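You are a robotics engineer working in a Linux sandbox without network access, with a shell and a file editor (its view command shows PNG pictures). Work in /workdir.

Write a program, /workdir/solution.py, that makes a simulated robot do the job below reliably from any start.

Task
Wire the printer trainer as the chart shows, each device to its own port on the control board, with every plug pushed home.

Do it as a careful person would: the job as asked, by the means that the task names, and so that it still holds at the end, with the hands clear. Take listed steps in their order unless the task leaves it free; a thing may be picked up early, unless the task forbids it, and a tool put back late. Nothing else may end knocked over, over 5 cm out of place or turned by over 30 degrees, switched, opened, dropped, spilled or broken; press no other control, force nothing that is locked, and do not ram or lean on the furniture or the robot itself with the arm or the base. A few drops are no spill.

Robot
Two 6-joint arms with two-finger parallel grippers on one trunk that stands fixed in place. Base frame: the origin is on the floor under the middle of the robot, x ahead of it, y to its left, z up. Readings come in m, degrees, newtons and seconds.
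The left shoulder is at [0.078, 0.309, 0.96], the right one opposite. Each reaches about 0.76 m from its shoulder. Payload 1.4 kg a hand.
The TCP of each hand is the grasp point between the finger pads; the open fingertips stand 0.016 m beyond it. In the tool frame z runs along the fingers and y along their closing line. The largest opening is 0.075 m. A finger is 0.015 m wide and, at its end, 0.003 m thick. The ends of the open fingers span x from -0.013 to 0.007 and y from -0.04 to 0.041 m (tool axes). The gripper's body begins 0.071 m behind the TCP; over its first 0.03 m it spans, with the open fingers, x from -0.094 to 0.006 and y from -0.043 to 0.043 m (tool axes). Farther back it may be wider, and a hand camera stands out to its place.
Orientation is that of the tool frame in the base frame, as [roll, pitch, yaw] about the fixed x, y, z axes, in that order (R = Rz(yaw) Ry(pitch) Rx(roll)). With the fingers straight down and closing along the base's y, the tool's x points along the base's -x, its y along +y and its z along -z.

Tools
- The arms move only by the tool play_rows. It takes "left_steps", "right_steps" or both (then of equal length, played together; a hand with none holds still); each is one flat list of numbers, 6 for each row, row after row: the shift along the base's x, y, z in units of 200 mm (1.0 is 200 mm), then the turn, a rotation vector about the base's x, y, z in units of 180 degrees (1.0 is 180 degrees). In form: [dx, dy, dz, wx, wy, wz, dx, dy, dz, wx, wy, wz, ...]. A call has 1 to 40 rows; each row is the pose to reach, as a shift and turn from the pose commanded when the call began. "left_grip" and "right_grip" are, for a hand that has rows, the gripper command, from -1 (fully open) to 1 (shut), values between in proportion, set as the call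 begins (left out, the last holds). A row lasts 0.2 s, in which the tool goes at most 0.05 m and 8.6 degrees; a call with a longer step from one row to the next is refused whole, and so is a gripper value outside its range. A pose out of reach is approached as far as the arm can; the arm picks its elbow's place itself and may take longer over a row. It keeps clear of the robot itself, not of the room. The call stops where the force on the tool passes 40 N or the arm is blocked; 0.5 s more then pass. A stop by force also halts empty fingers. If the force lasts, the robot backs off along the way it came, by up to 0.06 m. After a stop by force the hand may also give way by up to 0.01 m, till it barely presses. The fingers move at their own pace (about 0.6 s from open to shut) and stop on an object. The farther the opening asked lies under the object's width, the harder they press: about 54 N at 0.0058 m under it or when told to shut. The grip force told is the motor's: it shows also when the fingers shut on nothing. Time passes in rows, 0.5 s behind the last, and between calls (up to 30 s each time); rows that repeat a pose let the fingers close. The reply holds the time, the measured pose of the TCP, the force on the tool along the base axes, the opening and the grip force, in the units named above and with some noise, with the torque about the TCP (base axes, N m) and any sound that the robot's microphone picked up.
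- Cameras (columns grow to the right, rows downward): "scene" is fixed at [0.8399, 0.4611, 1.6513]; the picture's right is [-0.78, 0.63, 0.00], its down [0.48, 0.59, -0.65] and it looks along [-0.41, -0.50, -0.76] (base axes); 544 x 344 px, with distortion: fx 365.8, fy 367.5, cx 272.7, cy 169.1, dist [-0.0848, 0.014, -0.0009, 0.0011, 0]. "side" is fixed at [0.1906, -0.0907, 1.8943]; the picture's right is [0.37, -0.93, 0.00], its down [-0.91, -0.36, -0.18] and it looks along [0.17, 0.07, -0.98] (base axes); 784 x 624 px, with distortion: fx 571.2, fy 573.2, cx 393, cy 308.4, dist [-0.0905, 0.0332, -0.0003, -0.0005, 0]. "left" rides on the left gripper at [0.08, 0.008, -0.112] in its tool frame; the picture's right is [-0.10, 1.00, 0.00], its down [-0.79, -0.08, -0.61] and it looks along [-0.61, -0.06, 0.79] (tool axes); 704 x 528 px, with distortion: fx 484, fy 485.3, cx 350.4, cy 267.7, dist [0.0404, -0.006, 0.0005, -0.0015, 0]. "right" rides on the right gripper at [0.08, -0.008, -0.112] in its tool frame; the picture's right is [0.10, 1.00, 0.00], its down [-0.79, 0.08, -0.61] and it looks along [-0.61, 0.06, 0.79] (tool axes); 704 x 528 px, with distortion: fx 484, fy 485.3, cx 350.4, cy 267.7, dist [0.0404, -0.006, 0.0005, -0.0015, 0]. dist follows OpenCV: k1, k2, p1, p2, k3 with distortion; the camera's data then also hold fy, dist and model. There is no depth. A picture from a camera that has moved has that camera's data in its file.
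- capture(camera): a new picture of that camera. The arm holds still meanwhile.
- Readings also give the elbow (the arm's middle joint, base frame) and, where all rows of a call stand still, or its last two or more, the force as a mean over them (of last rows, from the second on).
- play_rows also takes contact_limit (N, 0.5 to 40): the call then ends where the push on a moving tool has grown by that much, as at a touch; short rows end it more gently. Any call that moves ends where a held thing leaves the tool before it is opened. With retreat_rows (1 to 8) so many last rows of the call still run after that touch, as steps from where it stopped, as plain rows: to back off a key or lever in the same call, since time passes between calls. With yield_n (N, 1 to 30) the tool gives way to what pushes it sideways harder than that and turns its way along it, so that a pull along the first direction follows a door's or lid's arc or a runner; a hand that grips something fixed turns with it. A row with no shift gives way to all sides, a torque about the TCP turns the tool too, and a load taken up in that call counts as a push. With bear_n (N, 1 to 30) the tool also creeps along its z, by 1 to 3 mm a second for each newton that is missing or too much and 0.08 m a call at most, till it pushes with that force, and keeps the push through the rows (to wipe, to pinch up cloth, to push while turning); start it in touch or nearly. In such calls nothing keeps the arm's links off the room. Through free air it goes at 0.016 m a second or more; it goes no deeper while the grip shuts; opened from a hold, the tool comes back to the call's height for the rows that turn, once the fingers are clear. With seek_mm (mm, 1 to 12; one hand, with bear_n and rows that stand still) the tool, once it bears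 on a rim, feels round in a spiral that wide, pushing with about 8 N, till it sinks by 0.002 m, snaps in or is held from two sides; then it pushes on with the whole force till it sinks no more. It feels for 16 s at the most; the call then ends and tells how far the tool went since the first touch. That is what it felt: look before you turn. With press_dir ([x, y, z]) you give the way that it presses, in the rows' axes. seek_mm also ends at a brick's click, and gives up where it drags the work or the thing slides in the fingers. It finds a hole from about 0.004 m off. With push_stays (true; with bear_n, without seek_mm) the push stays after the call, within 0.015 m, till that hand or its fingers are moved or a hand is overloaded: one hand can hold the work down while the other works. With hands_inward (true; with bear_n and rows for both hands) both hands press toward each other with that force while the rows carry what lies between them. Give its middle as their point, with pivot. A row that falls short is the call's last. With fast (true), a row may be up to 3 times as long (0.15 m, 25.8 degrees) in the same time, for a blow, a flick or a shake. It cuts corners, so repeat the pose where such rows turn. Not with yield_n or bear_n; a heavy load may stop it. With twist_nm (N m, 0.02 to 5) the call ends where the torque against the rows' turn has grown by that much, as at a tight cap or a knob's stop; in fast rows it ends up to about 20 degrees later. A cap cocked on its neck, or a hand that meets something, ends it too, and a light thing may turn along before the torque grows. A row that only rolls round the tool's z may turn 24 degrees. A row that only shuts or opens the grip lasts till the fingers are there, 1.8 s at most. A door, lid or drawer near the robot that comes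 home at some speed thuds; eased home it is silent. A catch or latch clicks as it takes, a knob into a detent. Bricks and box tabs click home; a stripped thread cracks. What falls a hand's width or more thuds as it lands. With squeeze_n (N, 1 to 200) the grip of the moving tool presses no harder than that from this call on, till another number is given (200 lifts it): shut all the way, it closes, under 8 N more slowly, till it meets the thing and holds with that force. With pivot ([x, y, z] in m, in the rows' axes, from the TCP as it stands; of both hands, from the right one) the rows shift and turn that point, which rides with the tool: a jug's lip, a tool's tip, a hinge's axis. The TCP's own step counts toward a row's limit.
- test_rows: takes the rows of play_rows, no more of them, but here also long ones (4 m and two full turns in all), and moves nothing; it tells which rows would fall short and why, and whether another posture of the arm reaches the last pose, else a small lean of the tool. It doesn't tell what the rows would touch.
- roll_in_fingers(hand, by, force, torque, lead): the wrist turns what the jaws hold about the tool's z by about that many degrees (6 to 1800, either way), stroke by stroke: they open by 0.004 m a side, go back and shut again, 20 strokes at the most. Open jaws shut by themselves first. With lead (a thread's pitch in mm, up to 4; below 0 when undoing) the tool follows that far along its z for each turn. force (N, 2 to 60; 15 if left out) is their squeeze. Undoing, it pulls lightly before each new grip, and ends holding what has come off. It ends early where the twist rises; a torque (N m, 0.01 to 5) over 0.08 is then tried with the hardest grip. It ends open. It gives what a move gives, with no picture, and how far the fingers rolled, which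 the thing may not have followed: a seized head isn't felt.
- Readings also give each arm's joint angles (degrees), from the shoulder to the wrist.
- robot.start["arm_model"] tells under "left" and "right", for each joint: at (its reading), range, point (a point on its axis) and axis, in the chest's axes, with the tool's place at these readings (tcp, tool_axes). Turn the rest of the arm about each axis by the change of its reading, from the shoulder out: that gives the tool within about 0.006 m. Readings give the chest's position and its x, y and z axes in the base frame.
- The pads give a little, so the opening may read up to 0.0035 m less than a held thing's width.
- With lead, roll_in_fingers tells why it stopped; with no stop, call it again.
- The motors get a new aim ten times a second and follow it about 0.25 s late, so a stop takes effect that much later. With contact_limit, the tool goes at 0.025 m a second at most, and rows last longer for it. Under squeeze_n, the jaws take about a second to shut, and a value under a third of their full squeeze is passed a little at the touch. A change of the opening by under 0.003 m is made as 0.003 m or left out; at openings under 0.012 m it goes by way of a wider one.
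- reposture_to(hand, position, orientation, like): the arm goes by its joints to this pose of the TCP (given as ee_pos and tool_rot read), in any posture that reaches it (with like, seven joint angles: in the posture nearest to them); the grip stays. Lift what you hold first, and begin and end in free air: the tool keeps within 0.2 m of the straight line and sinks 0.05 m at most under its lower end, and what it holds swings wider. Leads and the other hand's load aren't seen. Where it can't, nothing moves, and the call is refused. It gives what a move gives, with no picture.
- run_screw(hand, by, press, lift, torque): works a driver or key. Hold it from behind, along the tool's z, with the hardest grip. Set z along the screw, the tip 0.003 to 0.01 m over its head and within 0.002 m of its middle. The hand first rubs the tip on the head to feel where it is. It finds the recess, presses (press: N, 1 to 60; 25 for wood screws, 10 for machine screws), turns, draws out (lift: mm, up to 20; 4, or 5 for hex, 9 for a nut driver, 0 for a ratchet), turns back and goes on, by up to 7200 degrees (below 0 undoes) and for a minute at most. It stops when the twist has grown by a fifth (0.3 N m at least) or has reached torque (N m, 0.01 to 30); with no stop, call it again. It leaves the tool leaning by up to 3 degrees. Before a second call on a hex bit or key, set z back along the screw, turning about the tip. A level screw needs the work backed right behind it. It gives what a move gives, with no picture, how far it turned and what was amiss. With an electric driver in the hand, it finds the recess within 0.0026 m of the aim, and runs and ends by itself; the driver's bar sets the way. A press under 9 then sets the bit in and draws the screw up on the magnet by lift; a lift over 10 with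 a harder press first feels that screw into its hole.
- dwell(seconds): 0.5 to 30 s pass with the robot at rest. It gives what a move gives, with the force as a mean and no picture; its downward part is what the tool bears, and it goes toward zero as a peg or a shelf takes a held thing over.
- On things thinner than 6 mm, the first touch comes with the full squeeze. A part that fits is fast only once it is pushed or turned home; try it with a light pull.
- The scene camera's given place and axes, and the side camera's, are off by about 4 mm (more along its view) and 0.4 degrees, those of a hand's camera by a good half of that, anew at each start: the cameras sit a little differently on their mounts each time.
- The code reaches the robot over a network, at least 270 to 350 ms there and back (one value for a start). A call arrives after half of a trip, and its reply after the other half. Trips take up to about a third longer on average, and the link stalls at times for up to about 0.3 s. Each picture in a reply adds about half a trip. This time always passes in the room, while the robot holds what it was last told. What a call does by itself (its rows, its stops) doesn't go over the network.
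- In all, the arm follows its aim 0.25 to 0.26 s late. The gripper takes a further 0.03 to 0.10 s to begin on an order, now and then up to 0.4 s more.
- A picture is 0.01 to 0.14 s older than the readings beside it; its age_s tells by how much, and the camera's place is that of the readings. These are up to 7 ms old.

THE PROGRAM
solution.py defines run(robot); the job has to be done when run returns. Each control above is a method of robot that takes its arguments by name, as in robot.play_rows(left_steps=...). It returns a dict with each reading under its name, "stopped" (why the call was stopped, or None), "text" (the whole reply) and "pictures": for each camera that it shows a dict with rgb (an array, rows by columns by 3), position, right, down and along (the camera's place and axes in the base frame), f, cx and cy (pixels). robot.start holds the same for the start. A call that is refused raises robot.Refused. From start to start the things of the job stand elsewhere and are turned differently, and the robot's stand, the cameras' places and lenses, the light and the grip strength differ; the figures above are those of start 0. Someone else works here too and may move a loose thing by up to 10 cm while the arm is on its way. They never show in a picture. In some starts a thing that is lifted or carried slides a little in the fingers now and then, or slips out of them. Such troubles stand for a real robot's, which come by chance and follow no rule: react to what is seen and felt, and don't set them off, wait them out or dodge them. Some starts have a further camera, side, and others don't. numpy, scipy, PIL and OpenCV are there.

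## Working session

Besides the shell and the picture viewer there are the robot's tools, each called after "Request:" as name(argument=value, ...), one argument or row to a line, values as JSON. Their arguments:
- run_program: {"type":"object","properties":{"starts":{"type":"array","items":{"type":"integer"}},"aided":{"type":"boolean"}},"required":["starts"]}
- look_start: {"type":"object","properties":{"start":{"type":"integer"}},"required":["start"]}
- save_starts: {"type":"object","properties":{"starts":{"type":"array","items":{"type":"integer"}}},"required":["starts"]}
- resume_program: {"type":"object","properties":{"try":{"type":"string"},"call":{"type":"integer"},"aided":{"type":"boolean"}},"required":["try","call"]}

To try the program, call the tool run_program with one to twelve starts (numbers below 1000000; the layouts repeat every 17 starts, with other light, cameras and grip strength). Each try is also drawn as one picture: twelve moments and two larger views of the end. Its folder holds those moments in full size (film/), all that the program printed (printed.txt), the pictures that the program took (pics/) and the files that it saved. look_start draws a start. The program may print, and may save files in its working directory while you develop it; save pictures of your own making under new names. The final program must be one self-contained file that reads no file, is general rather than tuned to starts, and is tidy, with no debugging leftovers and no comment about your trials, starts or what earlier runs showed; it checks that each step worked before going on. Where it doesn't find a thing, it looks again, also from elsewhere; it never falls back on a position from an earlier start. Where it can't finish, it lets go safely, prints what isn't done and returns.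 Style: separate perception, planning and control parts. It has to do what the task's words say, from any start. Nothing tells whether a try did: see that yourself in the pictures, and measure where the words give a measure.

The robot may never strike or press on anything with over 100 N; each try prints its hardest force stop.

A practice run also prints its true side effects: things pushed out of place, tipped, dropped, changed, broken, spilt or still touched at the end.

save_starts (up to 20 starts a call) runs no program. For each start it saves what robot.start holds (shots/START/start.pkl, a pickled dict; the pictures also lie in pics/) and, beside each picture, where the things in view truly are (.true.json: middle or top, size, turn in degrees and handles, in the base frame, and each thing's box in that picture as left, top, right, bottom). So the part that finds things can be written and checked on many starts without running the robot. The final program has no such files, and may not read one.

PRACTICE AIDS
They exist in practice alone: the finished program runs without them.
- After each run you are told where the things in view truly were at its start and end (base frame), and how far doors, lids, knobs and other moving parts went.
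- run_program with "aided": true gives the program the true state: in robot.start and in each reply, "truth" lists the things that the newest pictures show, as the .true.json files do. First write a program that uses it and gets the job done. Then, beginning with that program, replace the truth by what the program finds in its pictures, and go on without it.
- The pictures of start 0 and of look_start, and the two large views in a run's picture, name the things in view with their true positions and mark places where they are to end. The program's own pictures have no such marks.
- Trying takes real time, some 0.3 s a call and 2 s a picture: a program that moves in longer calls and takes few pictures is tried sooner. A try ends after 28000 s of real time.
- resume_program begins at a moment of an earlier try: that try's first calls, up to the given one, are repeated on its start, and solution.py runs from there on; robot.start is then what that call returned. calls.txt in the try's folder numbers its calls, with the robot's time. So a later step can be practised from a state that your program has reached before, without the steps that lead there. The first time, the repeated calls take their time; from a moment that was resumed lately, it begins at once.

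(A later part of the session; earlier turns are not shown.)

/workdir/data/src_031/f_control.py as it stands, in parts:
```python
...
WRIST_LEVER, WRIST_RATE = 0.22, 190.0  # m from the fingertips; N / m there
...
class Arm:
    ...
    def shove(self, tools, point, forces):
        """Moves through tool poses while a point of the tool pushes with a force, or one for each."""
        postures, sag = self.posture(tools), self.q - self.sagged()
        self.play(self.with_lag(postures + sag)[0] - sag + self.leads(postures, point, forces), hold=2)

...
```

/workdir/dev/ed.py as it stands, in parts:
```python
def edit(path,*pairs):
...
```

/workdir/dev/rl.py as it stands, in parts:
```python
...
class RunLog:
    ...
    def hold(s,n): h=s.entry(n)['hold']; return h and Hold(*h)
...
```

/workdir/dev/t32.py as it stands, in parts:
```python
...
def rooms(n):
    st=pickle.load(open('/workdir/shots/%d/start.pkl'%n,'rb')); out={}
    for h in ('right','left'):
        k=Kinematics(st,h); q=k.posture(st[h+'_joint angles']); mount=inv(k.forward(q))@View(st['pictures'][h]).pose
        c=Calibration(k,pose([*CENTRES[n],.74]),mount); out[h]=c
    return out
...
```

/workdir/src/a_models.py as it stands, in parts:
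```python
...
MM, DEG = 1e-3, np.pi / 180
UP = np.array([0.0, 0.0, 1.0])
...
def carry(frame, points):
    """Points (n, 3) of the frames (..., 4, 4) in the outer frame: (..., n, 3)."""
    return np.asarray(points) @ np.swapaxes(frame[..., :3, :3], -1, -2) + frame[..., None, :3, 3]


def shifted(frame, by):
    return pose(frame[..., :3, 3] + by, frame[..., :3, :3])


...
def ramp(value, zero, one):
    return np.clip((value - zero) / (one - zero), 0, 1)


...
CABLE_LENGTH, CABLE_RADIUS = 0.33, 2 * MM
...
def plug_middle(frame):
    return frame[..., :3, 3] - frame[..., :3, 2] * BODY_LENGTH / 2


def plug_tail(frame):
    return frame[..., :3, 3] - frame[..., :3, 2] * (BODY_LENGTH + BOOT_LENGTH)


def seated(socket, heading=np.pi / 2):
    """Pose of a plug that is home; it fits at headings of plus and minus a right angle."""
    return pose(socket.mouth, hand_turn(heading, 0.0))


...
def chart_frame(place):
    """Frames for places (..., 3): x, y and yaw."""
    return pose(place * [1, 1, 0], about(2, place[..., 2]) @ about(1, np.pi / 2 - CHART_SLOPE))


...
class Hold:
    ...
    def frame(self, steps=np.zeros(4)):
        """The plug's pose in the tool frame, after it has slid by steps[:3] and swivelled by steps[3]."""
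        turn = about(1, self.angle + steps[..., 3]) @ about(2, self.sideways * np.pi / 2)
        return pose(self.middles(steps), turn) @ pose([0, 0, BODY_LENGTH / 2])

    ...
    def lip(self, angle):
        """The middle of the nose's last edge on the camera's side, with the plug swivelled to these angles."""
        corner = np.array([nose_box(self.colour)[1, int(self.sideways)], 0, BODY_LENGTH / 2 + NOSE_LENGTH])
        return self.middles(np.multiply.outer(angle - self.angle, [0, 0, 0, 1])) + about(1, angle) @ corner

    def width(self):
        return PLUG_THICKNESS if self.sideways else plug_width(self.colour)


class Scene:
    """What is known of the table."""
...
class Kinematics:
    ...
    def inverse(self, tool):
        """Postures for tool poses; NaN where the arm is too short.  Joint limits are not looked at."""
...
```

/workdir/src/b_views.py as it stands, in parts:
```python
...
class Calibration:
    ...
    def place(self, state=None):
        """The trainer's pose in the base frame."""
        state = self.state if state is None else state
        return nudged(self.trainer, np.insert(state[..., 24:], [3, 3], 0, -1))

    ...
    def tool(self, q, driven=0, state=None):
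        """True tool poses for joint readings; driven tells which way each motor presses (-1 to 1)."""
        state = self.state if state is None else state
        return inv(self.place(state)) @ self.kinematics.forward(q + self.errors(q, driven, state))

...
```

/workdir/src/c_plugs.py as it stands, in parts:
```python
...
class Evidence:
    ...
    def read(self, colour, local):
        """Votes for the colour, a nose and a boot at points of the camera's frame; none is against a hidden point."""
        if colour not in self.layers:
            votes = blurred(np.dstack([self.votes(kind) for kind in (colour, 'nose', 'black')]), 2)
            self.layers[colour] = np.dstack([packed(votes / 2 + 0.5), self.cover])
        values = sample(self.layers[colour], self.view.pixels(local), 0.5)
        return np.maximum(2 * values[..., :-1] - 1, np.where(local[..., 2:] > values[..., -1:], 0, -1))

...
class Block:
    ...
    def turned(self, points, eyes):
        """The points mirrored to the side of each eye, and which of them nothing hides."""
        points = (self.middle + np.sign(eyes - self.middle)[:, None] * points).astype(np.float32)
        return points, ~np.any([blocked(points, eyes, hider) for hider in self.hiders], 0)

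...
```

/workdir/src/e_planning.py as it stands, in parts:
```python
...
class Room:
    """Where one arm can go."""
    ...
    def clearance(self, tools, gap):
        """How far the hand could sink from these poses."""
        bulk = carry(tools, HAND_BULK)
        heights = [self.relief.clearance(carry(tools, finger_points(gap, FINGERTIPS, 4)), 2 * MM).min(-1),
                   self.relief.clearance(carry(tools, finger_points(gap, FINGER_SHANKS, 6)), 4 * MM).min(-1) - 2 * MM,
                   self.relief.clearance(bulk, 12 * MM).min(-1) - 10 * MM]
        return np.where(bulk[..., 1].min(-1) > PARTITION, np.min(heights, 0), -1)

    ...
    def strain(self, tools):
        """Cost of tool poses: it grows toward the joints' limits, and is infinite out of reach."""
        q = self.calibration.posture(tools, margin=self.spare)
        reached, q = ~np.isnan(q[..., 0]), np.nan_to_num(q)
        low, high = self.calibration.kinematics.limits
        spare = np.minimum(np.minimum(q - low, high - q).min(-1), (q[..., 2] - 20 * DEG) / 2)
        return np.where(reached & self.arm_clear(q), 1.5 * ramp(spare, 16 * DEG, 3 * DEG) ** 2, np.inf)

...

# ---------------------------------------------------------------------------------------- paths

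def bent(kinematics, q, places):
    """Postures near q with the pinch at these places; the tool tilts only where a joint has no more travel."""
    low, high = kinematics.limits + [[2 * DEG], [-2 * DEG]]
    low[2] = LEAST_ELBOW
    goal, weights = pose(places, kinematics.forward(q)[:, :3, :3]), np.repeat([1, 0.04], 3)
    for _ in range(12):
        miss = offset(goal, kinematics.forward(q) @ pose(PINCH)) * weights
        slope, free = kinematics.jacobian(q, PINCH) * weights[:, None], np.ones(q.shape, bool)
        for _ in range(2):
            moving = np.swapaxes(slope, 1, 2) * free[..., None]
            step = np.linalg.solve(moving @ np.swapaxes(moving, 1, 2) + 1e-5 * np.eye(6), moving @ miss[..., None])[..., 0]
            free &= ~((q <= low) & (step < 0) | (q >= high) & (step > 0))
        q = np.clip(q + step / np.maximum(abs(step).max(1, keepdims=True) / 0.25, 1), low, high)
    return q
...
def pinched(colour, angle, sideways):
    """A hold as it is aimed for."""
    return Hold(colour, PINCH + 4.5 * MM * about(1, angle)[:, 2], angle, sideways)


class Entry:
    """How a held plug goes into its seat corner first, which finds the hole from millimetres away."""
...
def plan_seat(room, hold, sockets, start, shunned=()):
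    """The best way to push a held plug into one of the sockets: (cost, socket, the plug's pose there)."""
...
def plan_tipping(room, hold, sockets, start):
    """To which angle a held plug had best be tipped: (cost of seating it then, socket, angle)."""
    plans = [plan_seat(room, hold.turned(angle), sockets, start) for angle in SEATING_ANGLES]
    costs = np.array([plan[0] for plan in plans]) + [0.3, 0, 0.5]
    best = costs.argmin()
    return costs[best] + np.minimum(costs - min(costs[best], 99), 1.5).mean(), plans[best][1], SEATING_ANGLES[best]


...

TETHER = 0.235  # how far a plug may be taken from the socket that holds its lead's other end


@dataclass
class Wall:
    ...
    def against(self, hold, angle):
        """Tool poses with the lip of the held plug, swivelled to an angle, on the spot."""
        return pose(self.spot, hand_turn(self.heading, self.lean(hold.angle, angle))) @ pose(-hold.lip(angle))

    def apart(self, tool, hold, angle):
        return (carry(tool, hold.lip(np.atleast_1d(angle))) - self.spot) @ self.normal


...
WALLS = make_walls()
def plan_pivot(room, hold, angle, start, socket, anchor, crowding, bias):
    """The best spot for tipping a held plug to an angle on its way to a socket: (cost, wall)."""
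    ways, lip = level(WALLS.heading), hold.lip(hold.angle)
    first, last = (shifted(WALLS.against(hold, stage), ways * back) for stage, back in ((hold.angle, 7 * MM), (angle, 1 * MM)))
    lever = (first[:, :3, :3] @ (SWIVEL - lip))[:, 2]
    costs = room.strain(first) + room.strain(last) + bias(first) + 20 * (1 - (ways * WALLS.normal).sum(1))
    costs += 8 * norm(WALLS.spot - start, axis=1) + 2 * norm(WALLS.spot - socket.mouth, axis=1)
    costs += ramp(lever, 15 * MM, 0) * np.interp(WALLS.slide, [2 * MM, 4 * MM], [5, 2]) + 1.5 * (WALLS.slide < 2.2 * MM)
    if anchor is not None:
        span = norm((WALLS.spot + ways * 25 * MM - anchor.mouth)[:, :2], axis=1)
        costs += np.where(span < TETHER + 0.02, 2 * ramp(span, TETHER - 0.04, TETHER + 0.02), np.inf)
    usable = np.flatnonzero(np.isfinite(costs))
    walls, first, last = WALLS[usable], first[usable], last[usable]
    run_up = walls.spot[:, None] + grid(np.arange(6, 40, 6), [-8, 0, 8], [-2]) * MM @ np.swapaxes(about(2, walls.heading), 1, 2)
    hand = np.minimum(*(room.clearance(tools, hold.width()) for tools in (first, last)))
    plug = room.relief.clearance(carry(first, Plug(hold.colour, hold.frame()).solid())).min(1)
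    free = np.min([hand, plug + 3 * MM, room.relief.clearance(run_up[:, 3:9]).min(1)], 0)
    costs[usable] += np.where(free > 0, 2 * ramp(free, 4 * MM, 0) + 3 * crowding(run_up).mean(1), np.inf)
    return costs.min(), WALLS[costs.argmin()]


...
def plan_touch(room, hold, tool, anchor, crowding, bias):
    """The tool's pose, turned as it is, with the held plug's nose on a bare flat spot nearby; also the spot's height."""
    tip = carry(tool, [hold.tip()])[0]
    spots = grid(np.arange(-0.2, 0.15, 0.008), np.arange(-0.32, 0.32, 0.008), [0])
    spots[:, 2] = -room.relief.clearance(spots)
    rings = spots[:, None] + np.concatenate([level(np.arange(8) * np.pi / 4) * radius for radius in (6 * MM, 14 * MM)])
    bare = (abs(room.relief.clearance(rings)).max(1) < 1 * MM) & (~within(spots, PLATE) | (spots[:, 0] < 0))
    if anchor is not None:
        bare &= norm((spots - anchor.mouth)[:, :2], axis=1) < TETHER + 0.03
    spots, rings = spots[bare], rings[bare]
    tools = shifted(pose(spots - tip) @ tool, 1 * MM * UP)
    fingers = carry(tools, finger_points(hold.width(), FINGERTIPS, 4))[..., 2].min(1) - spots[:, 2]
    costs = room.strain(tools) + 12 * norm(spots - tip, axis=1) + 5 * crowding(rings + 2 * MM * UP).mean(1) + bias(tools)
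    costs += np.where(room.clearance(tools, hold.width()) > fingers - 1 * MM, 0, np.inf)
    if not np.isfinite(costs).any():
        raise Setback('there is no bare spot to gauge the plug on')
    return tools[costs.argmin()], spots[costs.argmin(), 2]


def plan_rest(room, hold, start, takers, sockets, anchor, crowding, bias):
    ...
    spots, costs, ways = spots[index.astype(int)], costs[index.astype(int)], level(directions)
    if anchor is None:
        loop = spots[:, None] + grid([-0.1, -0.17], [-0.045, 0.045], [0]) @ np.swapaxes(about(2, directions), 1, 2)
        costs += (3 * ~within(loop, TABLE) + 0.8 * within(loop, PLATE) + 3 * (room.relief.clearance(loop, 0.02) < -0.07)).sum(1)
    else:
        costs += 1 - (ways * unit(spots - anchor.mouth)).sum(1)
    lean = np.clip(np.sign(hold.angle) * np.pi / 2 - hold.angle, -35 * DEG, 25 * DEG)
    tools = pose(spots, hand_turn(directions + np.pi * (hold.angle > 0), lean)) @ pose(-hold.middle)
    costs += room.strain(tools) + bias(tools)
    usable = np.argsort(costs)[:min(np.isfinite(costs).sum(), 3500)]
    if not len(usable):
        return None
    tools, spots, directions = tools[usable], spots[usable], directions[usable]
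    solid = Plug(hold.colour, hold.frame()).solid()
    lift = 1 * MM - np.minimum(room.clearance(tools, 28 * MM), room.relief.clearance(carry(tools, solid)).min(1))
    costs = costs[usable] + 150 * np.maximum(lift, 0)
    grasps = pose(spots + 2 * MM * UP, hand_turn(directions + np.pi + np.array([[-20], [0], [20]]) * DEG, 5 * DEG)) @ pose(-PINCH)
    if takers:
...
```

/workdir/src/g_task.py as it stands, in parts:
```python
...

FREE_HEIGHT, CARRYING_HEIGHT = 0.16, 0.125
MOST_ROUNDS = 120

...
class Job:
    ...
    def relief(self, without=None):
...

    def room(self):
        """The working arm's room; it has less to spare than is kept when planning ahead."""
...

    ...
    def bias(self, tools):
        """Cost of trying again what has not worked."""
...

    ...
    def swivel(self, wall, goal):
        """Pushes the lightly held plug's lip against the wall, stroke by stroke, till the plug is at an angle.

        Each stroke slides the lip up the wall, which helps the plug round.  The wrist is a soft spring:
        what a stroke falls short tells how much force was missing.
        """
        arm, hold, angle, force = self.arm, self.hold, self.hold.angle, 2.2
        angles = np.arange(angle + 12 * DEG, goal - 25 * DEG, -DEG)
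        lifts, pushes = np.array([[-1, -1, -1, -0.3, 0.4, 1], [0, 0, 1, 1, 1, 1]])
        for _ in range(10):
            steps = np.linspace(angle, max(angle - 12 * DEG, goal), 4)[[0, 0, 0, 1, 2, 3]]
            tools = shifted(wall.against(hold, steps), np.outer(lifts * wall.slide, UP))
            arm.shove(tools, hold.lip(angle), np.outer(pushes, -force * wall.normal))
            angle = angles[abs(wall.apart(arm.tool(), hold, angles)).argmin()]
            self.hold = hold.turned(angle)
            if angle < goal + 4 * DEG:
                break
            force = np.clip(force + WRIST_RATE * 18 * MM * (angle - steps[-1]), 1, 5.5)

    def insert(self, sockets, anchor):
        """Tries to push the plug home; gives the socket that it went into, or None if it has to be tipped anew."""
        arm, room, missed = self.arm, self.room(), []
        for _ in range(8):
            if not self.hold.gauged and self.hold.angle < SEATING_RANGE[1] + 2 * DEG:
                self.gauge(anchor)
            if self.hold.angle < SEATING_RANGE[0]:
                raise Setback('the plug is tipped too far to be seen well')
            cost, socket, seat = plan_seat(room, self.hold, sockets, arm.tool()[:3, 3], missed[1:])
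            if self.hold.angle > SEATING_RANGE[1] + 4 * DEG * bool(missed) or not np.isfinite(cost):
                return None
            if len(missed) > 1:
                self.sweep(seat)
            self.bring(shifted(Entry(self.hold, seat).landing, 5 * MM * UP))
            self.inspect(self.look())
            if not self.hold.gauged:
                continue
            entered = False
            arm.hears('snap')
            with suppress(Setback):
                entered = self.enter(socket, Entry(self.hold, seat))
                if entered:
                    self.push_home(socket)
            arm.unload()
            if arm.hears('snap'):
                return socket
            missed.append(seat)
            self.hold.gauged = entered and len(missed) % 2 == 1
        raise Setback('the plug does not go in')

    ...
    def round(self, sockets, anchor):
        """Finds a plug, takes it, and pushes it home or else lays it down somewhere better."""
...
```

```bash
cd /workdir && sed -n 260,345p src/a_models.py; cat src/d_cables.py
```

```text
        turn = about(1, self.angle + steps[..., 3]) @ about(2, self.sideways * np.pi / 2)
        return pose(self.middles(steps), turn) @ pose([0, 0, BODY_LENGTH / 2])

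    def moved(self, step):
        return Hold(self.colour, self.middles(step), self.angle + step[3], self.sideways)

    def turned(self, angle):
        return self.moved(np.array([0, 0, 0, angle - self.angle]))

    def tip(self):
        return carry(self.frame(), [[0, 0, NOSE_LENGTH]])[0]

    def lip(self, angle):
        """The middle of the nose's last edge on the camera's side, with the plug swivelled to these angles."""
        corner = np.array([nose_box(self.colour)[1, int(self.sideways)], 0, BODY_LENGTH / 2 + NOSE_LENGTH])
        return self.middles(np.multiply.outer(angle - self.angle, [0, 0, 0, 1])) + about(1, angle) @ corner

    def width(self):
        return PLUG_THICKNESS if self.sideways else plug_width(self.colour)


class Scene:
    """What is known of the table."""

    def __init__(self):
        self.connections = make_connections()
        self.sockets = [socket for pair in self.connections for socket in pair]
        self.chart = None
        self.loose = []

    def solids(self):
        """What stands on the trainer: (corners, the colour of lead that it could be taken for)."""
        solids = [(corners(*box), colour) for box, colour in fixtures(self.sockets)]
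        for socket in self.sockets:
            if socket.filled:
                solids += [(carry(seated(socket), corners(*body_box(socket.colour))), socket.colour),
                           (carry(seated(socket), corners(*BOOT_BOX)), 'black')]
        return solids

    def relief(self, plugs=()):
        chart = [corners(*BEHIND_TRAINER)] if self.chart is None else chart_slices(self.chart)
        stubs = [carry(seated(socket), corners(*STUB_BOX)) for socket in self.sockets if socket.filled]
        return Relief([solid for solid, _ in self.solids()] + chart + stubs + [plug.solid() for plug in plugs])


class Relief:
    """Heights over the table, as a map."""
    STEP, LOW, SHAPE = 2 * MM, np.array([-0.5, -0.8]), (500, 800)

    def __init__(self, solids):
        self.map = np.zeros(self.SHAPE, np.float32)
        for solid in sorted(solids, key=lambda points: points[:, 2].max()):
            cells = np.round((solid[:, :2] - self.LOW) / self.STEP).astype(np.int32)
            cv2.fillConvexPoly(self.map, cv2.convexHull(np.ascontiguousarray(cells[:, ::-1])), float(solid[:, 2].max()))
        self.widened = {0: self.map}

    def clearance(self, points, margin=0):
        """How far points are above whatever lies within the margin around them."""
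        cells = round(margin / self.STEP)
        if cells not in self.widened:
            self.widened[cells] = cv2.dilate(self.map, cv2.getStructuringElement(cv2.MORPH_ELLIPSE, (2 * cells + 1,) * 2))
        index = np.clip((points[..., :2] - self.LOW) / self.STEP + 0.5, 0, np.array(self.SHAPE) - 1).astype(int)
        return points[..., 2] - self.widened[cells][index[..., 0], index[..., 1]]


# ---------------------------------------------------------------------------------------- robot

JOINTS = [0, 1, 3, 4, 5, 6]
LEAST_ELBOW = 32 * DEG  # any straighter, and the joints' friction reads as a force that stops the arm
FINGERS_DOWN = np.diag([-1.0, 1.0, -1.0])
# Sections of a finger: tool z, its thickness there, and the tool x of its sloping edge.
FINGER = np.array([[16, 3, -9], [0, 5.5, -22], [-14, 9, -35], [-48, 23, -70], [-71, 25, -94]]) * MM
FINGER_EDGE = 6 * MM
PAD_GIVE = 1.1 * MM  # of both pads together, at full squeeze
PINCH = np.array([-2, 0, 9]) * MM  # middle of the finger pads' ends
SWIVEL = np.array([-8, 0, 7]) * MM  # a lightly held plug turns about this point


def hand_turn(heading, lean, roll=0.0):
    """Tool axes with the camera looking toward the heading; a positive lean raises the camera's side."""
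    return about(2, heading) @ about(0, roll) @ FINGERS_DOWN @ about(1, lean)


def finger_sections(gap, side):
    """Corners (sections, 4, 3) of one finger in the tool frame."""
    return np.array([[[x, side * (gap / 2 + y), z] for x in (FINGER_EDGE, back) for y in (0, thick)]


# ---------------------------------------------------------------------------------------- cables

class Trail:
    """The likely courses of a cable from a plug's tail, followed step by step through the pictures."""
    STEP = 8 * MM

    def __init__(self, frame, colour, sights, relief, length, width=300):
        generator = np.random.default_rng(0)
        self.points, self.ways = [plug_tail(frame)[None]], [-frame[None, :3, 2]]
        self.scores, self.parents = [np.zeros(1)], [np.zeros(1, int)]
        for _ in range(round(length / self.STEP)):
            parents = np.resize(np.arange(len(self.points[-1])), 14 * width)
            bends = generator.normal(0, 0.22, (len(parents), 3))
            before = self.ways[-1][parents]
            ways = unit(before + np.cross(bends, before))
            both = self.points[-1][parents, None] + ways[:, None] * [[self.STEP / 2], [self.STEP]]
            votes = np.array([sight.read(colour, sight.local(both))[..., 0].mean(1) for sight in sights])
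            height = relief.clearance(both[:, 1])
            scores = (self.scores[-1][parents] + (0.25 * votes + 0.5 * np.minimum(votes, 0)).sum(0)
                      - 3 * (1 - (ways * before).sum(1)) - ramp(height, 0, -6 * MM) - 0.04 * ramp(height, 4 * MM, 10 * MM))
            order = np.argsort(-scores)
            cells = np.c_[np.round(both[order, 1] / (3 * MM)), np.round(ways[order] * 2)] @ 512.0 ** np.arange(6)
            kept = order[np.sort(np.unique(cells, return_index=True)[1])[:width]]
            for history, new in zip((self.points, self.ways, self.scores, self.parents), (both[:, 1], ways, scores, parents)):
                history.append(new[kept])

    def course(self, step=-1, index=0):
        points = []
        for i in range(step % len(self.points), -1, -1):
            points.append(self.points[i][index])
            index = self.parents[i][index]
        return np.array(points[::-1])

    def joined(self, other):
        """The best course of a lead's length that runs from this plug to the other: its score and points."""
        best, course, count = -np.inf, None, round(CABLE_LENGTH / self.STEP)
        for i in range(2, len(self.points), 3):
            for j in range(max(count - i - 3, 0), min(count - i + 4, len(other.points))):
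                apart = cdist(self.points[i], other.points[j], 'sqeuclidean') / (5 * MM) ** 2
                scores = (self.scores[i][:, None] + other.scores[j] - apart - 4 * (1 + self.ways[i] @ other.ways[j].T)
                          - 0.5 * (i + j - count) ** 2)
                if scores.max() > best:
                    a, b = np.unravel_index(scores.argmax(), scores.shape)
                    best, course = scores.max(), np.r_[self.course(i, a), other.course(j, b)[-2::-1]]
        return best, course


def crowding(sights, points):
    """How surely a cable or plug is at each point (0 to 1): all the pictures that show the point must agree."""
    worst, count = np.ones(points.shape[:-1]), np.zeros(points.shape[:-1])
    for sight in sights:
        pixels = sight.view.project(points)
        shown = sample(sight.view.clear, pixels) > 0.5
        worst = np.minimum(worst, np.where(shown, sample(sight.clutter(), pixels), 1))
        count += shown
    return worst * np.minimum(count, 2) ** 2 / 4


def abreast(plug, other):
    """Whether two plugs lie side by side on the table, as the ends of an untouched lead do."""
    apart = other.middle() - plug.middle()
    return (20 * MM < norm(apart) < 60 * MM and abs(apart @ plug.frame[:3, 2]) < 20 * MM
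            and plug.frame[:3, 2] @ other.frame[:3, 2] > 0.85 and max(plug.middle()[2], other.middle()[2]) < 14 * MM)


def mate_odds(socket, plugs, before, sights, relief):
    """Log odds of each loose plug being the other end of the lead in the socket.

    It should lie near, have moved since before, and have a cable that runs to the socket and to no other plug.
    """
    root = Trail(seated(socket), socket.colour, sights, relief, 0.25)
    trails = [Trail(plug.frame, plug.colour, sights, relief, 0.25) for plug in plugs]
    odds = []
    for plug, trail in zip(plugs, trails):
        link = root.joined(trail)[0]
        rival = max([trail.joined(other)[0] for other in trails if other is not trail], default=0)
        paired = max(ramp(rival, 0, 12), any(abreast(plug, other) for other in plugs))
        moved = min([norm(plug.solid().mean(0) - other.solid().mean(0)) for other in before], default=1)
        span = norm(plug.middle() - socket.mouth)
        plug.why = (max(link, -99), paired, moved * 1e3, span * 1e3)
        odds.append(8 * ramp(link, -8, 8) - 5 * paired + 6 * ramp(moved, 4 * MM, 20 * MM) - 2 * ramp(span, 0.16, 0.26) - 3)
    return np.array(odds)
```

```bash
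cd /workdir && cp -r src data/src_032 && cat > /tmp/e.py <<'EOF'
import sys; sys.path.insert(0,'dev')
from ed import edit
edit('src/e_planning.py',
"TETHER = 0.235  # how far a plug may be taken from the socket that holds its lead's other end\n\n\n","",
"# ---------------------------------------------------------------------------------------- paths\n",
'''# ---------------------------------------------------------------------------------------- paths

FREE_HEIGHT, CARRYING_HEIGHT = 0.16, 0.125


def tether(frames, anchor):
    """Cost of carrying a plug to these poses while the anchor socket holds its lead's other end."""
    if anchor is None:
        return 0
    bend = 30 * MM
    ends, root = (plug_tail(frame) - bend * frame[..., :3, 2] for frame in (frames, seated(anchor)))
    span = norm(ends - root + (CARRYING_HEIGHT - plug_middle(frames)[..., 2:]) * UP, axis=-1) + 2 * bend
    return np.where(span < CABLE_LENGTH - 15 * MM, 2.5 * ramp(span, CABLE_LENGTH - 65 * MM, CABLE_LENGTH - 15 * MM), np.inf)

''',
("    if anchor is not None:\n        span = norm((WALLS.spot","    usable = np.flatnonzero(np.isfinite(costs))\n    walls"),"    costs += tether(first @ hold.frame(), anchor)\n",
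"    if anchor is not None:\n        bare &= norm((spots - anchor.mouth)[:, :2], axis=1) < TETHER + 0.03\n","",
"    costs += np.where(room.clearance(tools, hold.width()) > fingers - 1 * MM, 0, np.inf)\n",
"    costs += tether(tools @ hold.frame(), anchor) + np.where(room.clearance(tools, hold.width()) > fingers - 1 * MM, 0, np.inf)\n",
"    if anchor is not None:\n        flat &= norm((spots - anchor.mouth)[:, :2], axis=1) < TETHER + 0.03\n","",
"    costs += room.strain(tools) + bias(tools)\n    usable = np.argsort(costs)[:min(np.isfinite(costs).sum(), 3500)]","    costs += room.strain(tools) + bias(tools) + tether(tools @ hold.frame(), anchor)\n    usable = np.argsort(costs)[:min(np.isfinite(costs).sum(), 3500)]",
)
edit('src/g_task.py',
"FREE_HEIGHT, CARRYING_HEIGHT = 0.16, 0.125\n","",
("        arm, hold, angle, force = self.arm, self.hold, self.hold.angle, 2.2\n","    def insert("),
'''        arm, hold, angle, force = self.arm, self.hold, self.hold.angle, 2.2
        angles = np.arange(angle + 12 * DEG, goal - 25 * DEG, -DEG)
        lifts, pushes = np.array([[-1, -1, -1, -0.3, 0.4, 1], [0, 0, 1, 1, 1, 1]])
        high = np.clip(carry(arm.tool(), [hold.lip(angle)])[0, 2] - wall.spot[2], -2 * MM, 4 * MM)
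        for _ in range(10):
            steps = np.linspace(angle, max(angle - 12 * DEG, goal + 2 * DEG), 4)[[0, 0, 0, 1, 2, 3]]
            tools = shifted(wall.against(hold, steps), np.outer(lifts * wall.slide - high, UP))
            arm.shove(tools, hold.lip(angle), np.outer(pushes, -force * wall.normal))
            angle = angles[abs(wall.apart(arm.tool(), hold, angles)).argmin()]
            self.hold = hold.turned(angle)
            if angle < goal + 9 * DEG:
                break
            force = np.clip(force + WRIST_RATE * 18 * MM * (angle - steps[-1]), 1, 5.5)
            over = carry(arm.tool(), [hold.lip(angle)])[0, 2] - wall.spot[2] - wall.slide
            high = np.clip(high + 0.6 * (over + 1 * MM), -2 * MM, 4 * MM)

''')
EOF
python3 /tmp/e.py && grep -n TETHER src/*.py; sh dev/mk3.sh LIMIT=5000 ORDER=True && cat dev/t32.py | head -40
```

```text
exec(open('/workdir/dev/rl.py').read().split("if __name__")[0])
def rooms(n):
    st=pickle.load(open('/workdir/shots/%d/start.pkl'%n,'rb')); out={}
    for h in ('right','left'):
        k=Kinematics(st,h); q=k.posture(st[h+'_joint angles']); mount=inv(k.forward(q))@View(st['pictures'][h]).pose
        c=Calibration(k,pose([*CENTRES[n],.74]),mount); out[h]=c
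    return out
if __name__=='__main__' and sys.argv[0].endswith('t32.py'):
  print(len(WALLS.spot))
  for n in (1,2,10,6):
    for fill in (0,6):
      sc=Scene(); sc.chart=chart_frame(np.array([.19,0,0]))
      for s in sc.sockets[:fill]: s.filled=True
      for h,c in rooms(n).items():
        room=Room(c,sc.relief()); o=[]
        for th,side,y in ((70,0,.2),(95,0,.2),(75,1,.2),(95,1,.2),(75,1,-.2)):
            hold=pinched('black',th*DEG,bool(side)); t=time.time()
            cost,w=plan_pivot(room,hold,21*DEG,np.array([-.05,y,.03]),sc.sockets[1],None,lambda p:0*p[...,0],lambda t:0)
            o.append('%.1f %s %d/%d'%(cost,(w.spot*1e3).round().astype(int),w.heading/DEG,w.stoop/DEG) if np.isfinite(cost) else '-')
        print(n,fill,h[0],' | '.join(o))
  print(time.time()-t)
```

```bash
cd /workdir && cat > dev/t36.py <<'EOF'
exec(open('/workdir/dev/t32.py').read().split("if __name__")[0])
for n in (1,2,10,6):
    R=rooms(n)
    for k in range(7):
      sc=Scene(); sc.chart=chart_frame(np.array([.19,0,0]))
      for s in sc.sockets[:2*k+1]: s.filled=True
      port,dev=sc.connections[k]; o=[]
      for h,c in R.items():
        room=Room(c,sc.relief())
        for th,side in ((70,0),(90,0),(75,1)):
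            hold=pinched(port.colour,th*DEG,bool(side)); start=np.array([-.05,port.mouth[1]+.05,.03])
            c0,s,a=plan_tipping(room,hold,[dev],start)
            cost,w=plan_pivot(room,hold,a,start,dev,port,lambda p:0*p[...,0],lambda t:0)
            o.append('%s%.1f+%.1f %s'%(h[0],c0,cost,(w.spot*1e3).round().astype(int)) if np.isfinite(cost+c0) else '-')
      print(n,port.name[5:],' | '.join(o))
EOF
python3 dev/t36.py
```

```text
Traceback (most recent call last):
  File "/workdir/dev/t36.py", line 1, in <module>
    exec(open('/workdir/dev/t32.py').read().split("if __name__")[0])
    ~~~~^^^^^^^^^^^^^^^^^^^^^^^^^^^^^^^^^^^^^^^^^^^^^^^^^^^^^^^^^^^^
  File "<string>", line 1
    exec(open('/workdir/dev/rl.py').read().split("
                                                 ^
SyntaxError: unterminated string literal (detected at line 1)
```

```bash
cd /workdir && sed -i '1s/.*/exec(open("\/workdir\/dev\/t32.py").read())/' dev/t36.py && python3 dev/t36.py
```

```text
1 X - | - | - | l2.4+0.8 [ -9 200   6] | l2.4+1.3 [ -9 200   6] | -
1 Y r3.3+5.6 [-35 -97  17] | r3.3+5.5 [ -35 -117   17] | r3.3+7.4 [-35 -97  17] | - | - | -
1 Z - | - | - | l1.5+2.4 [ -9 200   6] | l1.5+3.0 [-84 200   6] | l1.9+4.0 [-35 136  17]
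1 E - | - | r2.1+4.8 [-35 -97  17] | - | - | -
1 STOP r2.5+3.2 [ -28 -200    6] | r2.5+3.8 [ -84 -200    6] | r2.6+3.6 [ -65 -200    6] | - | - | -
1 FAN - | - | - | l2.2+3.8 [-35  97  17] | l2.2+5.7 [-35  97  17] | l3.8+3.5 [-35  78  17]
1 HEAT r1.7+1.6 [  -9 -200    6] | r1.6+2.1 [ -84 -200    6] | r1.6+2.2 [  -9 -200    6] | - | - | -
2 X r1.9+0.7 [ -9 200   6] | r1.9+0.7 [ -9 200   6] | r1.9+1.4 [74 76 37] | - | - | -
2 Y r3.3+1.3 [ -9 200   6] | r3.3+1.4 [-102  200    6] | r3.3+1.5 [74 76 37] | - | - | -
2 Z r1.5+1.2 [74 76 37] | r1.5+1.2 [74 76 37] | r1.5+1.2 [74 76 37] | - | - | -
2 E r1.3+1.2 [74 76 37] | r1.3+1.2 [74 76 37] | r1.3+1.2 [74 76 37] | - | - | -
2 STOP r2.5+1.3 [ 74 -21  37] | r2.5+1.6 [ 74 -21  37] | r2.5+1.3 [ 74 -21  37] | - | - | -
2 FAN r2.2+1.3 [ 74 -21  37] | r2.2+1.5 [ 74 -21  37] | r2.2+1.3 [ 74 -21  37] | - | - | -
2 HEAT r1.2+1.2 [ 74 -21  37] | r1.2+1.4 [ 74 -21  37] | r1.2+1.2 [ 74 -21  37] | - | - | -
10 X r1.9+0.9 [-102  200    6] | r1.9+0.9 [-102  200    6] | r1.9+2.4 [-102  200    6] | - | - | -
10 Y r3.3+1.4 [-102  200    6] | r3.3+1.4 [-102  200    6] | r3.3+2.9 [-102  200    6] | - | - | -
10 Z r1.8+2.3 [-35  97  17] | r1.7+2.7 [-102  200    6] | r1.5+3.9 [-35  97  17] | - | - | -
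10 E r1.3+2.3 [-35  19  17] | r1.3+2.9 [-35  19  17] | r1.3+3.8 [-35  19  17] | - | - | -
10 STOP r2.5+2.5 [-35 -39  17] | r2.5+3.3 [-35 -58  17] | r3.1+2.8 [-35 -58  17] | - | - | -
10 FAN r2.2+2.0 [  -9 -200    6] | r2.2+2.1 [-102 -200    6] | r2.2+2.3 [-102 -200    6] | - | - | -
10 HEAT r1.2+1.4 [  -9 -200    6] | r1.2+1.5 [-102 -200    6] | r1.2+1.7 [-102 -200    6] | - | - | -
6 X r1.9+2.4 [-121  200    6] | r1.9+2.9 [-35  58  17] | r1.9+4.0 [-35 117  17] | l2.0+1.6 [  9 200   6] | l2.0+2.1 [ 74 144  37] | -
6 Y r3.3+2.5 [-35 117  17] | r3.3+3.0 [-35  19  17] | r3.3+3.4 [ 74 -89  37] | - | - | -
6 Z r2.8+2.2 [-35  97  17] | r2.8+2.9 [-102  200    6] | r1.5+3.6 [ 74 -89  37] | l1.5+2.1 [ 74 144  37] | l1.5+2.1 [ 74 144  37] | l1.5+2.2 [ 74 144  37]
6 E r1.3+2.3 [-35  19  17] | r1.3+2.7 [ 89 -89  37] | r1.3+3.0 [ 74 -89  37] | l2.9+1.8 [ 74 144  37] | l2.8+1.8 [ 74 144  37] | -
6 STOP r2.5+2.2 [ 89 -89  37] | r2.5+2.5 [ 89 -89  37] | r2.5+2.2 [ 89 -89  37] | - | - | -
6 FAN r2.2+2.0 [  -9 -200    6] | r2.2+2.1 [-102 -200    6] | r2.2+2.3 [-102 -200    6] | l2.2+3.0 [-35  97  17] | l2.2+2.9 [ 74 144  37] | l3.4+2.8 [ 74 144  37]
6 HEAT r1.2+1.4 [  -9 -200    6] | r1.2+1.5 [-102 -200    6] | r1.2+1.7 [-102 -200    6] | - | - | -
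```

```bash
cd /workdir && sed -i "s/ if np.isfinite(cost+c0) else '-')/ if np.isfinite(c0) else '-')/; s/for n in (1,2,10,6):/for n in map(int,sys.argv[1:]):/" dev/t36.py && python3 dev/t36.py 1 7 | cut -c1-220; grep -n CENTRES dev/load.py | cut -c1-400
```

```text
1 X - | - | - | l2.4+0.8 [ -9 200   6] | l2.4+1.3 [ -9 200   6] | -
1 Y r3.3+5.6 [-35 -97  17] | r3.3+5.5 [ -35 -117   17] | r3.3+7.4 [-35 -97  17] | - | - | -
1 Z - | - | - | l1.5+2.4 [ -9 200   6] | l1.5+3.0 [-84 200   6] | l1.9+4.0 [-35 136  17]
1 E - | - | r2.1+4.8 [-35 -97  17] | - | - | -
1 STOP r2.5+3.2 [ -28 -200    6] | r2.5+3.8 [ -84 -200    6] | r2.6+3.6 [ -65 -200    6] | - | - | -
1 FAN - | - | - | l2.2+3.8 [-35  97  17] | l2.2+5.7 [-35  97  17] | l3.8+3.5 [-35  78  17]
1 HEAT r1.7+1.6 [  -9 -200    6] | r1.6+2.1 [ -84 -200    6] | r1.6+2.2 [  -9 -200    6] | - | - | -
7 X r3.3+3.3 [-35  19  17] | r3.3+3.3 [-35  19  17] | r2.1+5.6 [-35 -58  17] | - | - | -
7 Y r3.3+3.6 [-35 -58  17] | r3.3+3.6 [-35 -58  17] | r3.3+5.2 [-35 -58  17] | - | - | -
7 Z - | - | - | l1.8+2.9 [-84 200   6] | l1.7+3.8 [-84 200   6] | l3.6+4.9 [-84 200   6]
7 E r1.4+3.0 [-35 -58  17] | r1.4+3.1 [-35 -78  17] | r1.3+4.6 [-35 -58  17] | - | - | -
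7 STOP r2.5+2.7 [-35 -58  17] | r2.5+3.4 [-35 -58  17] | r2.5+2.9 [-35 -58  17] | - | - | -
7 FAN - | - | r3.5+2.3 [-102 -200    6] | l3.2+5.8 [-35 136  17] | l3.1+6.3 [-35 136  17] | -
7 HEAT r1.2+1.4 [  -9 -200    6] | r1.2+1.5 [-102 -200    6] | r1.2+1.7 [-102 -200    6] | - | - | -
3:CENTRES={0:(.51,-.19),1:(.51,.01),2:(.41,-.24),3:(.41,-.23),4:(.46,-.24),5:(.51,-.14),6:(.41,-.09),7:(.51,-.09),8:(.41,-.19),9:(.41,-.24),10:(.51,-.24),11:(.46,-.14),12:(.41,-.19),13:(.41,-.24),14:(.41,-.09),15:(.46,-.14),16:(.51,-.09)}
17:    B=np.r_[CENTRES[n%17],.74]; out=[]
```

```bash
cd /workdir && sed -n 345,420p src/a_models.py && cat > dev/t37.py <<'EOF'
exec(open("/workdir/dev/t32.py").read())
seen=set()
for n in range(17):
    if CENTRES[n] in seen: continue
    seen.add(CENTRES[n]); R=rooms(n); o=[]
    for k in range(14):
      sc=Scene(); sc.chart=chart_frame(np.array([.19,0,0]))
      for s in sc.sockets[:k]: s.filled=True
      t=''
      for h,c in R.items():
        room=Room(c,sc.relief())
        for side in (0,1):
            s=sc.sockets[k]; hold=pinched(s.colour,70*DEG,bool(side))
            ok=sum(np.isfinite(plan_seat(room,hold.turned(a*DEG),[s],s.mouth)[0]) for a in (9,15,21,28,34))
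            t+=str(ok) if ok else '.'
      o.append(t)
    print('%2d'%n,CENTRES[n],' '.join(o))
EOF
python3 dev/t37.py
```

```text
    return np.array([[[x, side * (gap / 2 + y), z] for x in (FINGER_EDGE, back) for y in (0, thick)]
                     for z, thick, back in FINGER])


class Kinematics:
    """Closed-form kinematics of one arm in the base frame, for arrays of postures (..., 6)."""

    def __init__(self, start, hand):
        model = start['arm_model'][hand]
        points, axes = np.array(model['point'])[JOINTS], np.array(model['axis'])[JOINTS]
        tool_axes = np.array(model['tool_axes'])
        across = unit(np.cross(points[3] - points[2], points[1] - points[2]))
        # The two arms count some joints the opposite way; postures here count alike for both.
        self.signs = np.sign((axes * [UP, across, across, across, np.cross(across, tool_axes[2]),
                                      tool_axes[2]]).sum(1))
        at = self.posture(model['at'])
        self.limits = np.sort([self.posture(ends) for ends in np.array(model['range']).T], 0)
        chest = pose(start['chest position'], squared_up(np.array(start['chest axes']).T))
        self.base = chest @ pose(points[0])
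        wrist = points[4] + axes[4] * ((points[5] - points[4]) @ axes[4])
        flat = (np.array([*points[1:4], wrist]) - points[0]) @ about(2, at[0])
        flat = flat[:, 0] + 1j * flat[:, 2]
        self.shoulder = flat[0]
        self.links = np.diff(flat) * np.exp(1j * np.cumsum(at[1:4]))
        self.tool = tool_axes @ (model['tcp'] - wrist)

    def posture(self, readings):
        middle = np.array([0, 0, 0, 0, np.pi / 2, 0])
        return middle + self.signs * (np.radians(readings)[JOINTS] - middle)

    def readings(self, q):
        middle = np.array([0, 0, 0, 0, np.pi / 2, 0])
        return np.insert(np.degrees(middle + self.signs * (q - middle)), 2, 0)

    def skeleton(self, q):
        """Shoulder, elbow, end of the forearm and wrist: (..., 4, 3)."""
        steps = self.links * np.exp(-1j * np.cumsum(q[..., 1:4], -1))
        flat = self.shoulder + np.concatenate([0 * steps[..., :1], np.cumsum(steps, -1)], -1)
        points = np.stack([flat.real * np.cos(q[..., :1]), flat.real * np.sin(q[..., :1]), flat.imag], -1)
        return points @ self.base[:3, :3].T + self.base[:3, 3]

    def forward(self, q):
        turn = (self.base[:3, :3] @ about(2, q[..., 0]) @ about(1, q[..., 1:4].sum(-1) - np.pi)
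                @ about(0, np.pi / 2 - q[..., 4]) @ about(2, -q[..., 5]) @ FINGERS_DOWN)
        return pose(self.skeleton(q)[..., 3, :] + turn @ self.tool, turn)

    def inverse(self, tool):
        """Postures for tool poses; NaN where the arm is too short.  Joint limits are not looked at."""
        tool = inv(self.base) @ tool
        wrist = tool[..., :3, 3] - tool[..., :3, :3] @ self.tool
        swing = np.arctan2(wrist[..., 1], wrist[..., 0])
        m = about(2, -swing) @ tool[..., :3, :3] @ FINGERS_DOWN
        pitch = np.pi + np.arctan2(m[..., 0, 2], m[..., 2, 2])
        span = (norm(wrist[..., :2], axis=-1) + 1j * wrist[..., 2] - self.shoulder
                - self.links[2] * np.exp(-1j * pitch))
        upper, fore = self.links[:2]
        cosine = (abs(span) ** 2 - abs(upper) ** 2 - abs(fore) ** 2) / (2 * abs(upper * fore))
        elbow = np.arccos(np.where(abs(cosine) < 1, cosine, np.nan)) + np.angle(fore / upper)
        shoulder = np.angle(upper + fore * np.exp(-1j * elbow)) - np.angle(span)
        return np.stack([swing, shoulder, elbow, pitch - shoulder - elbow,
                         np.pi / 2 + np.arcsin(np.clip(m[..., 1, 2], -1, 1)),
                         -np.arctan2(m[..., 1, 0], m[..., 1, 1])], -1)

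    def jacobian(self, q, point=(0, 0, 0)):
        """Motion (..., 6, joints) of a point of the tool frame."""
        frames = self.forward(q[..., None, :] + np.eye(7, 6, -1) * 1e-6) @ pose(point)
        return np.swapaxes(offset(frames[..., 1:, :, :], frames[..., :1, :, :]), -1, -2) / 1e-6

    def weight_torque(self, q):
        postures = q[..., None, :] + np.eye(7, 6, -1) * 1e-6
        heights = self.skeleton(postures)[..., 2]
        hand = (self.forward(postures) @ [-0.044, 0, -0.11, 1])[..., 2]
        energy = 9.81 * ((heights[..., 1:] + heights[..., :-1]) / 2 @ [1.47, 0.98, 0.47] + hand)
        return (energy[..., :1] - energy[..., 1:]) / 1e-6
 0 (0.51, -0.19) 552. 55.. 55.. 55.. 55.. 24.. 55.. 55.. 55.. 54.. 55.. 53.. 55.. 54..
 1 (0.51, 0.01) .155 .131 1354 54.. 2453 ..53 4552 .31. 553. 54.. 551. ..52 55.. 43..
 2 (0.41, -0.24) 553. 55.. 551. 55.. 55.. 552. 55.. 55.. 55.. 55.. 55.. 551. 45.. 55..
 3 (0.41, -0.23) 553. 55.. 552. 55.. 55.. 553. 55.. 55.. 55.. 55.. 55.. 551. 45.. 55..
 4 (0.46, -0.24) 551. 55.. 55.. 55.. 55.. 551. 55.. 55.. 55.. 55.. 55.. 55.. 55.. 55..
 5 (0.51, -0.14) 5541 54.. 552. 55.. 551. .22. 55.. 55.. 55.. 54.. 55.. 331. 55.. 54..
 6 (0.41, -0.09) 5555 5541 5554 55.. 5553 2455 5541 552. 552. 55.. 55.. 5552 55.. 55..
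 7 (0.51, -0.09) 3553 24.. 5542 55.. 552. .142 551. 54.. 55.. 54.. 55.. 123. 55.. 54..
 8 (0.41, -0.19) 5552 55.. 553. 55.. 552. 5542 55.. 55.. 55.. 55.. 55.. 553. 55.. 55..
10 (0.51, -0.24) 55.. 55.. 55.. 54.. 55.. 44.. 55.. 55.. 55.. 53.. 55.. 54.. 55.. 54..
11 (0.46, -0.14) 5553 55.. 5541 55.. 552. 2442 551. 55.. 55.. 55.. 55.. 553. 55.. 55..
```

```bash
cd /workdir && grep -n "def posture" -A14 src/b_views.py && cat > dev/t38.py <<'EOF'
exec(open("/workdir/dev/t32.py").read())
for n,ks in ((1,(0,1,3,5,7,11)),(7,(1,5,11)),(5,(5,11)),(0,(5,))):
    R=rooms(n)
    for k in ks:
      s=Scene().sockets[k]
      for h,c in R.items():
        for hd in (90,-90):
          o=[]
          for a in (9,15,21,28,34):
            hold=pinched(s.colour,a*DEG,False); seat=seated(s,hd*DEG); L=Entry(hold,seat).landing
            T=np.array([seat@inv(hold.frame()),L,shifted(L,.025*UP)])
            q=c.kinematics.inverse(c.place()@T); lo,hi=c.kinematics.limits
            sp=np.minimum(q-lo,hi-q)/DEG
            o.append('%3.0f/%3.0f/%3.0f j%d:%3.0f'%(*(q[:,2]/DEG),np.nan_to_num(sp).min(0).argmin()+1,sp.min()))
          if not all('nan' in x[:3] or float(x.split(':')[1])<-5 for x in o): print(n,s.name,h[0],hd,' | '.join(o))
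EOF
python3 dev/t38.py
```

```text
240:    def posture(self, tool, driven=0, margin=4 * DEG):
241-        """Joint readings that give these true tool poses; NaN where they are out of reach."""
242-        q = self.kinematics.inverse(self.place() @ tool)
243-        q = q - self.errors(np.nan_to_num(q), driven, self.state)
244-        low, high = self.kinematics.limits
245-        within = ((q > low + margin) & (q < high - margin)).all(-1) & (q[..., 2] > LEAST_ELBOW + margin / 2 - 2 * DEG)
246-        return np.where(within[..., None], q, np.nan)
247-
248-    def update(self, view, q, driven, edges):
249-        """Sets the view's pose, from the trainer's edges as far as they show, and learns from it."""
250-        def predict(state):
251-            states = state + np.eye(29, 28, -1) * 1e-6
252-            cameras = self.tool(q, driven, states) @ self.mount(states)
253-            return cameras[0], offset(cameras[1:], cameras[0]).T / 1e-6
254-
1 port X r 90 nan/nan/nan j2:nan | nan/nan/nan j2:nan | nan/nan/nan j2:nan |  31/nan/nan j2:nan |  49/nan/nan j2:nan
1 port X l 90  86/106/105 j6:  6 |  82/104/102 j6:  3 |  77/101/ 99 j6:  0 |  71/ 97/ 95 j6: -4 |  64/ 93/ 90 j6: -8
1 port X l -90  86/ 83/ 81 j4: 35 |  89/ 88/ 86 j4: 40 |  93/ 93/ 90 j4: 44 |  96/ 97/ 95 j6: 48 |  98/100/ 98 j6: 46
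1 X MOTOR l 90  27/ 73/ 71 j6:  3 | nan/ 69/ 66 j2:nan | nan/ 63/ 60 j6:nan | nan/ 55/ 52 j6:nan | nan/ 45/ 41 j6:nan
1 X MOTOR l -90  23/nan/nan j2:nan |  40/ 32/ 23 j4: 11 |  49/ 45/ 41 j4: 23 |  57/ 55/ 52 j4: 31 |  62/ 62/ 59 j4: 37
1 Y MOTOR r 90  42/ 38/ 33 j4: 14 |  50/ 49/ 46 j4: 22 |  56/ 57/ 54 j4: 29 |  62/ 64/ 61 j4: 35 |  66/ 69/ 67 j4: 40
1 Y MOTOR r -90  44/ 78/ 76 j6:  6 |  33/ 74/ 72 j6:  4 | nan/ 70/ 67 j2:nan | nan/ 64/ 61 j6:nan | nan/ 57/ 54 j6:nan
1 Z MOTOR l 90  60/ 83/ 81 j6: 15 |  56/ 82/ 79 j6: 12 |  51/ 79/ 77 j6:  9 |  42/ 76/ 74 j6:  6 |  30/ 72/ 70 j4: -1
1 Z MOTOR l -90  59/ 64/ 61 j4: 28 |  63/ 68/ 66 j4: 31 |  66/ 72/ 70 j4: 34 |  68/ 76/ 74 j4: 36 |  70/ 79/ 77 j6: 37
1 EXTRUDER r 90 nan/nan/nan j2:nan | nan/nan/nan j2:nan | nan/nan/nan j2:nan |  34/nan/nan j2:nan |  46/ 35/ 29 j4: 23
1 EXTRUDER l -90 nan/nan/nan j2:nan | nan/nan/nan j2:nan |  24/nan/nan j2:nan |  43/ 31/ 22 j4: 17 |  52/ 46/ 41 j4: 29
1 FAN l 90  50/ 88/ 86 j6:  8 |  42/ 85/ 83 j6:  6 |  29/ 82/ 79 j4:  3 | nan/ 77/ 74 j6:nan | nan/ 71/ 69 j6:nan
1 FAN l -90  49/ 60/ 57 j4: 24 |  55/ 66/ 64 j4: 29 |  60/ 72/ 69 j4: 33 |  65/ 77/ 75 j4: 37 |  68/ 81/ 79 j4: 41
7 X MOTOR r 90 nan/nan/nan j2:nan | nan/nan/nan j2:nan |  39/ 26/nan j2:nan |  50/ 45/ 40 j4: 26 |  57/ 54/ 51 j4: 33
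7 X MOTOR l -90 nan/nan/nan j2:nan | nan/nan/nan j2:nan | nan/nan/nan j2:nan | nan/nan/nan j2:nan |  37/nan/nan j2:nan
7 Z MOTOR l 90  34/ 75/ 73 j6:  4 | nan/ 70/ 68 j2:nan | nan/ 65/ 63 j6:nan | nan/ 58/ 55 j6:nan | nan/ 49/ 45 j6:nan
7 Z MOTOR l -90  31/nan/nan j2:nan |  43/ 38/ 33 j4: 16 |  51/ 49/ 45 j4: 25 |  58/ 58/ 55 j4: 32 |  63/ 64/ 62 j4: 38
7 FAN r 90 nan/nan/nan j2:nan | nan/nan/nan j2:nan | nan/nan/nan j2:nan |  27/ 31/ 22 j3: 20 |  43/ 46/ 42 j4: 34
7 FAN l -90 nan/nan/nan j2:nan | nan/nan/nan j2:nan |  31/ 39/ 34 j4: 23 |  46/ 52/ 49 j4: 33 |  54/ 61/ 58 j4: 41
5 Z MOTOR r 90 nan/nan/nan j2:nan | nan/nan/nan j2:nan | nan/nan/nan j2:nan |  21/nan/nan j2:nan |  41/ 19/nan j2:nan
5 Z MOTOR l -90 nan/nan/nan j2:nan | nan/nan/nan j2:nan |  34/nan/nan j2:nan |  47/ 40/ 35 j4: 23 |  55/ 51/ 47 j4: 32
5 FAN r 90 nan/nan/nan j2:nan | nan/ 26/nan j2:nan |  36/ 44/ 40 j4: 25 |  49/ 56/ 53 j4: 34 |  56/ 63/ 61 j4: 41
5 FAN l -90 nan/nan/nan j2:nan | nan/nan/nan j2:nan | nan/nan/nan j2:nan | nan/nan/nan j2:nan |  39/ 41/ 37 j4: 32
0 Z MOTOR r 90 nan/nan/nan j2:nan | nan/nan/nan j2:nan |  34/nan/nan j2:nan |  47/ 40/ 35 j4: 23 |  55/ 51/ 47 j4: 32
0 Z MOTOR l -90 nan/nan/nan j2:nan | nan/nan/nan j2:nan | nan/nan/nan j2:nan |  23/nan/nan j2:nan |  41/ 21/nan j2:nan
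```

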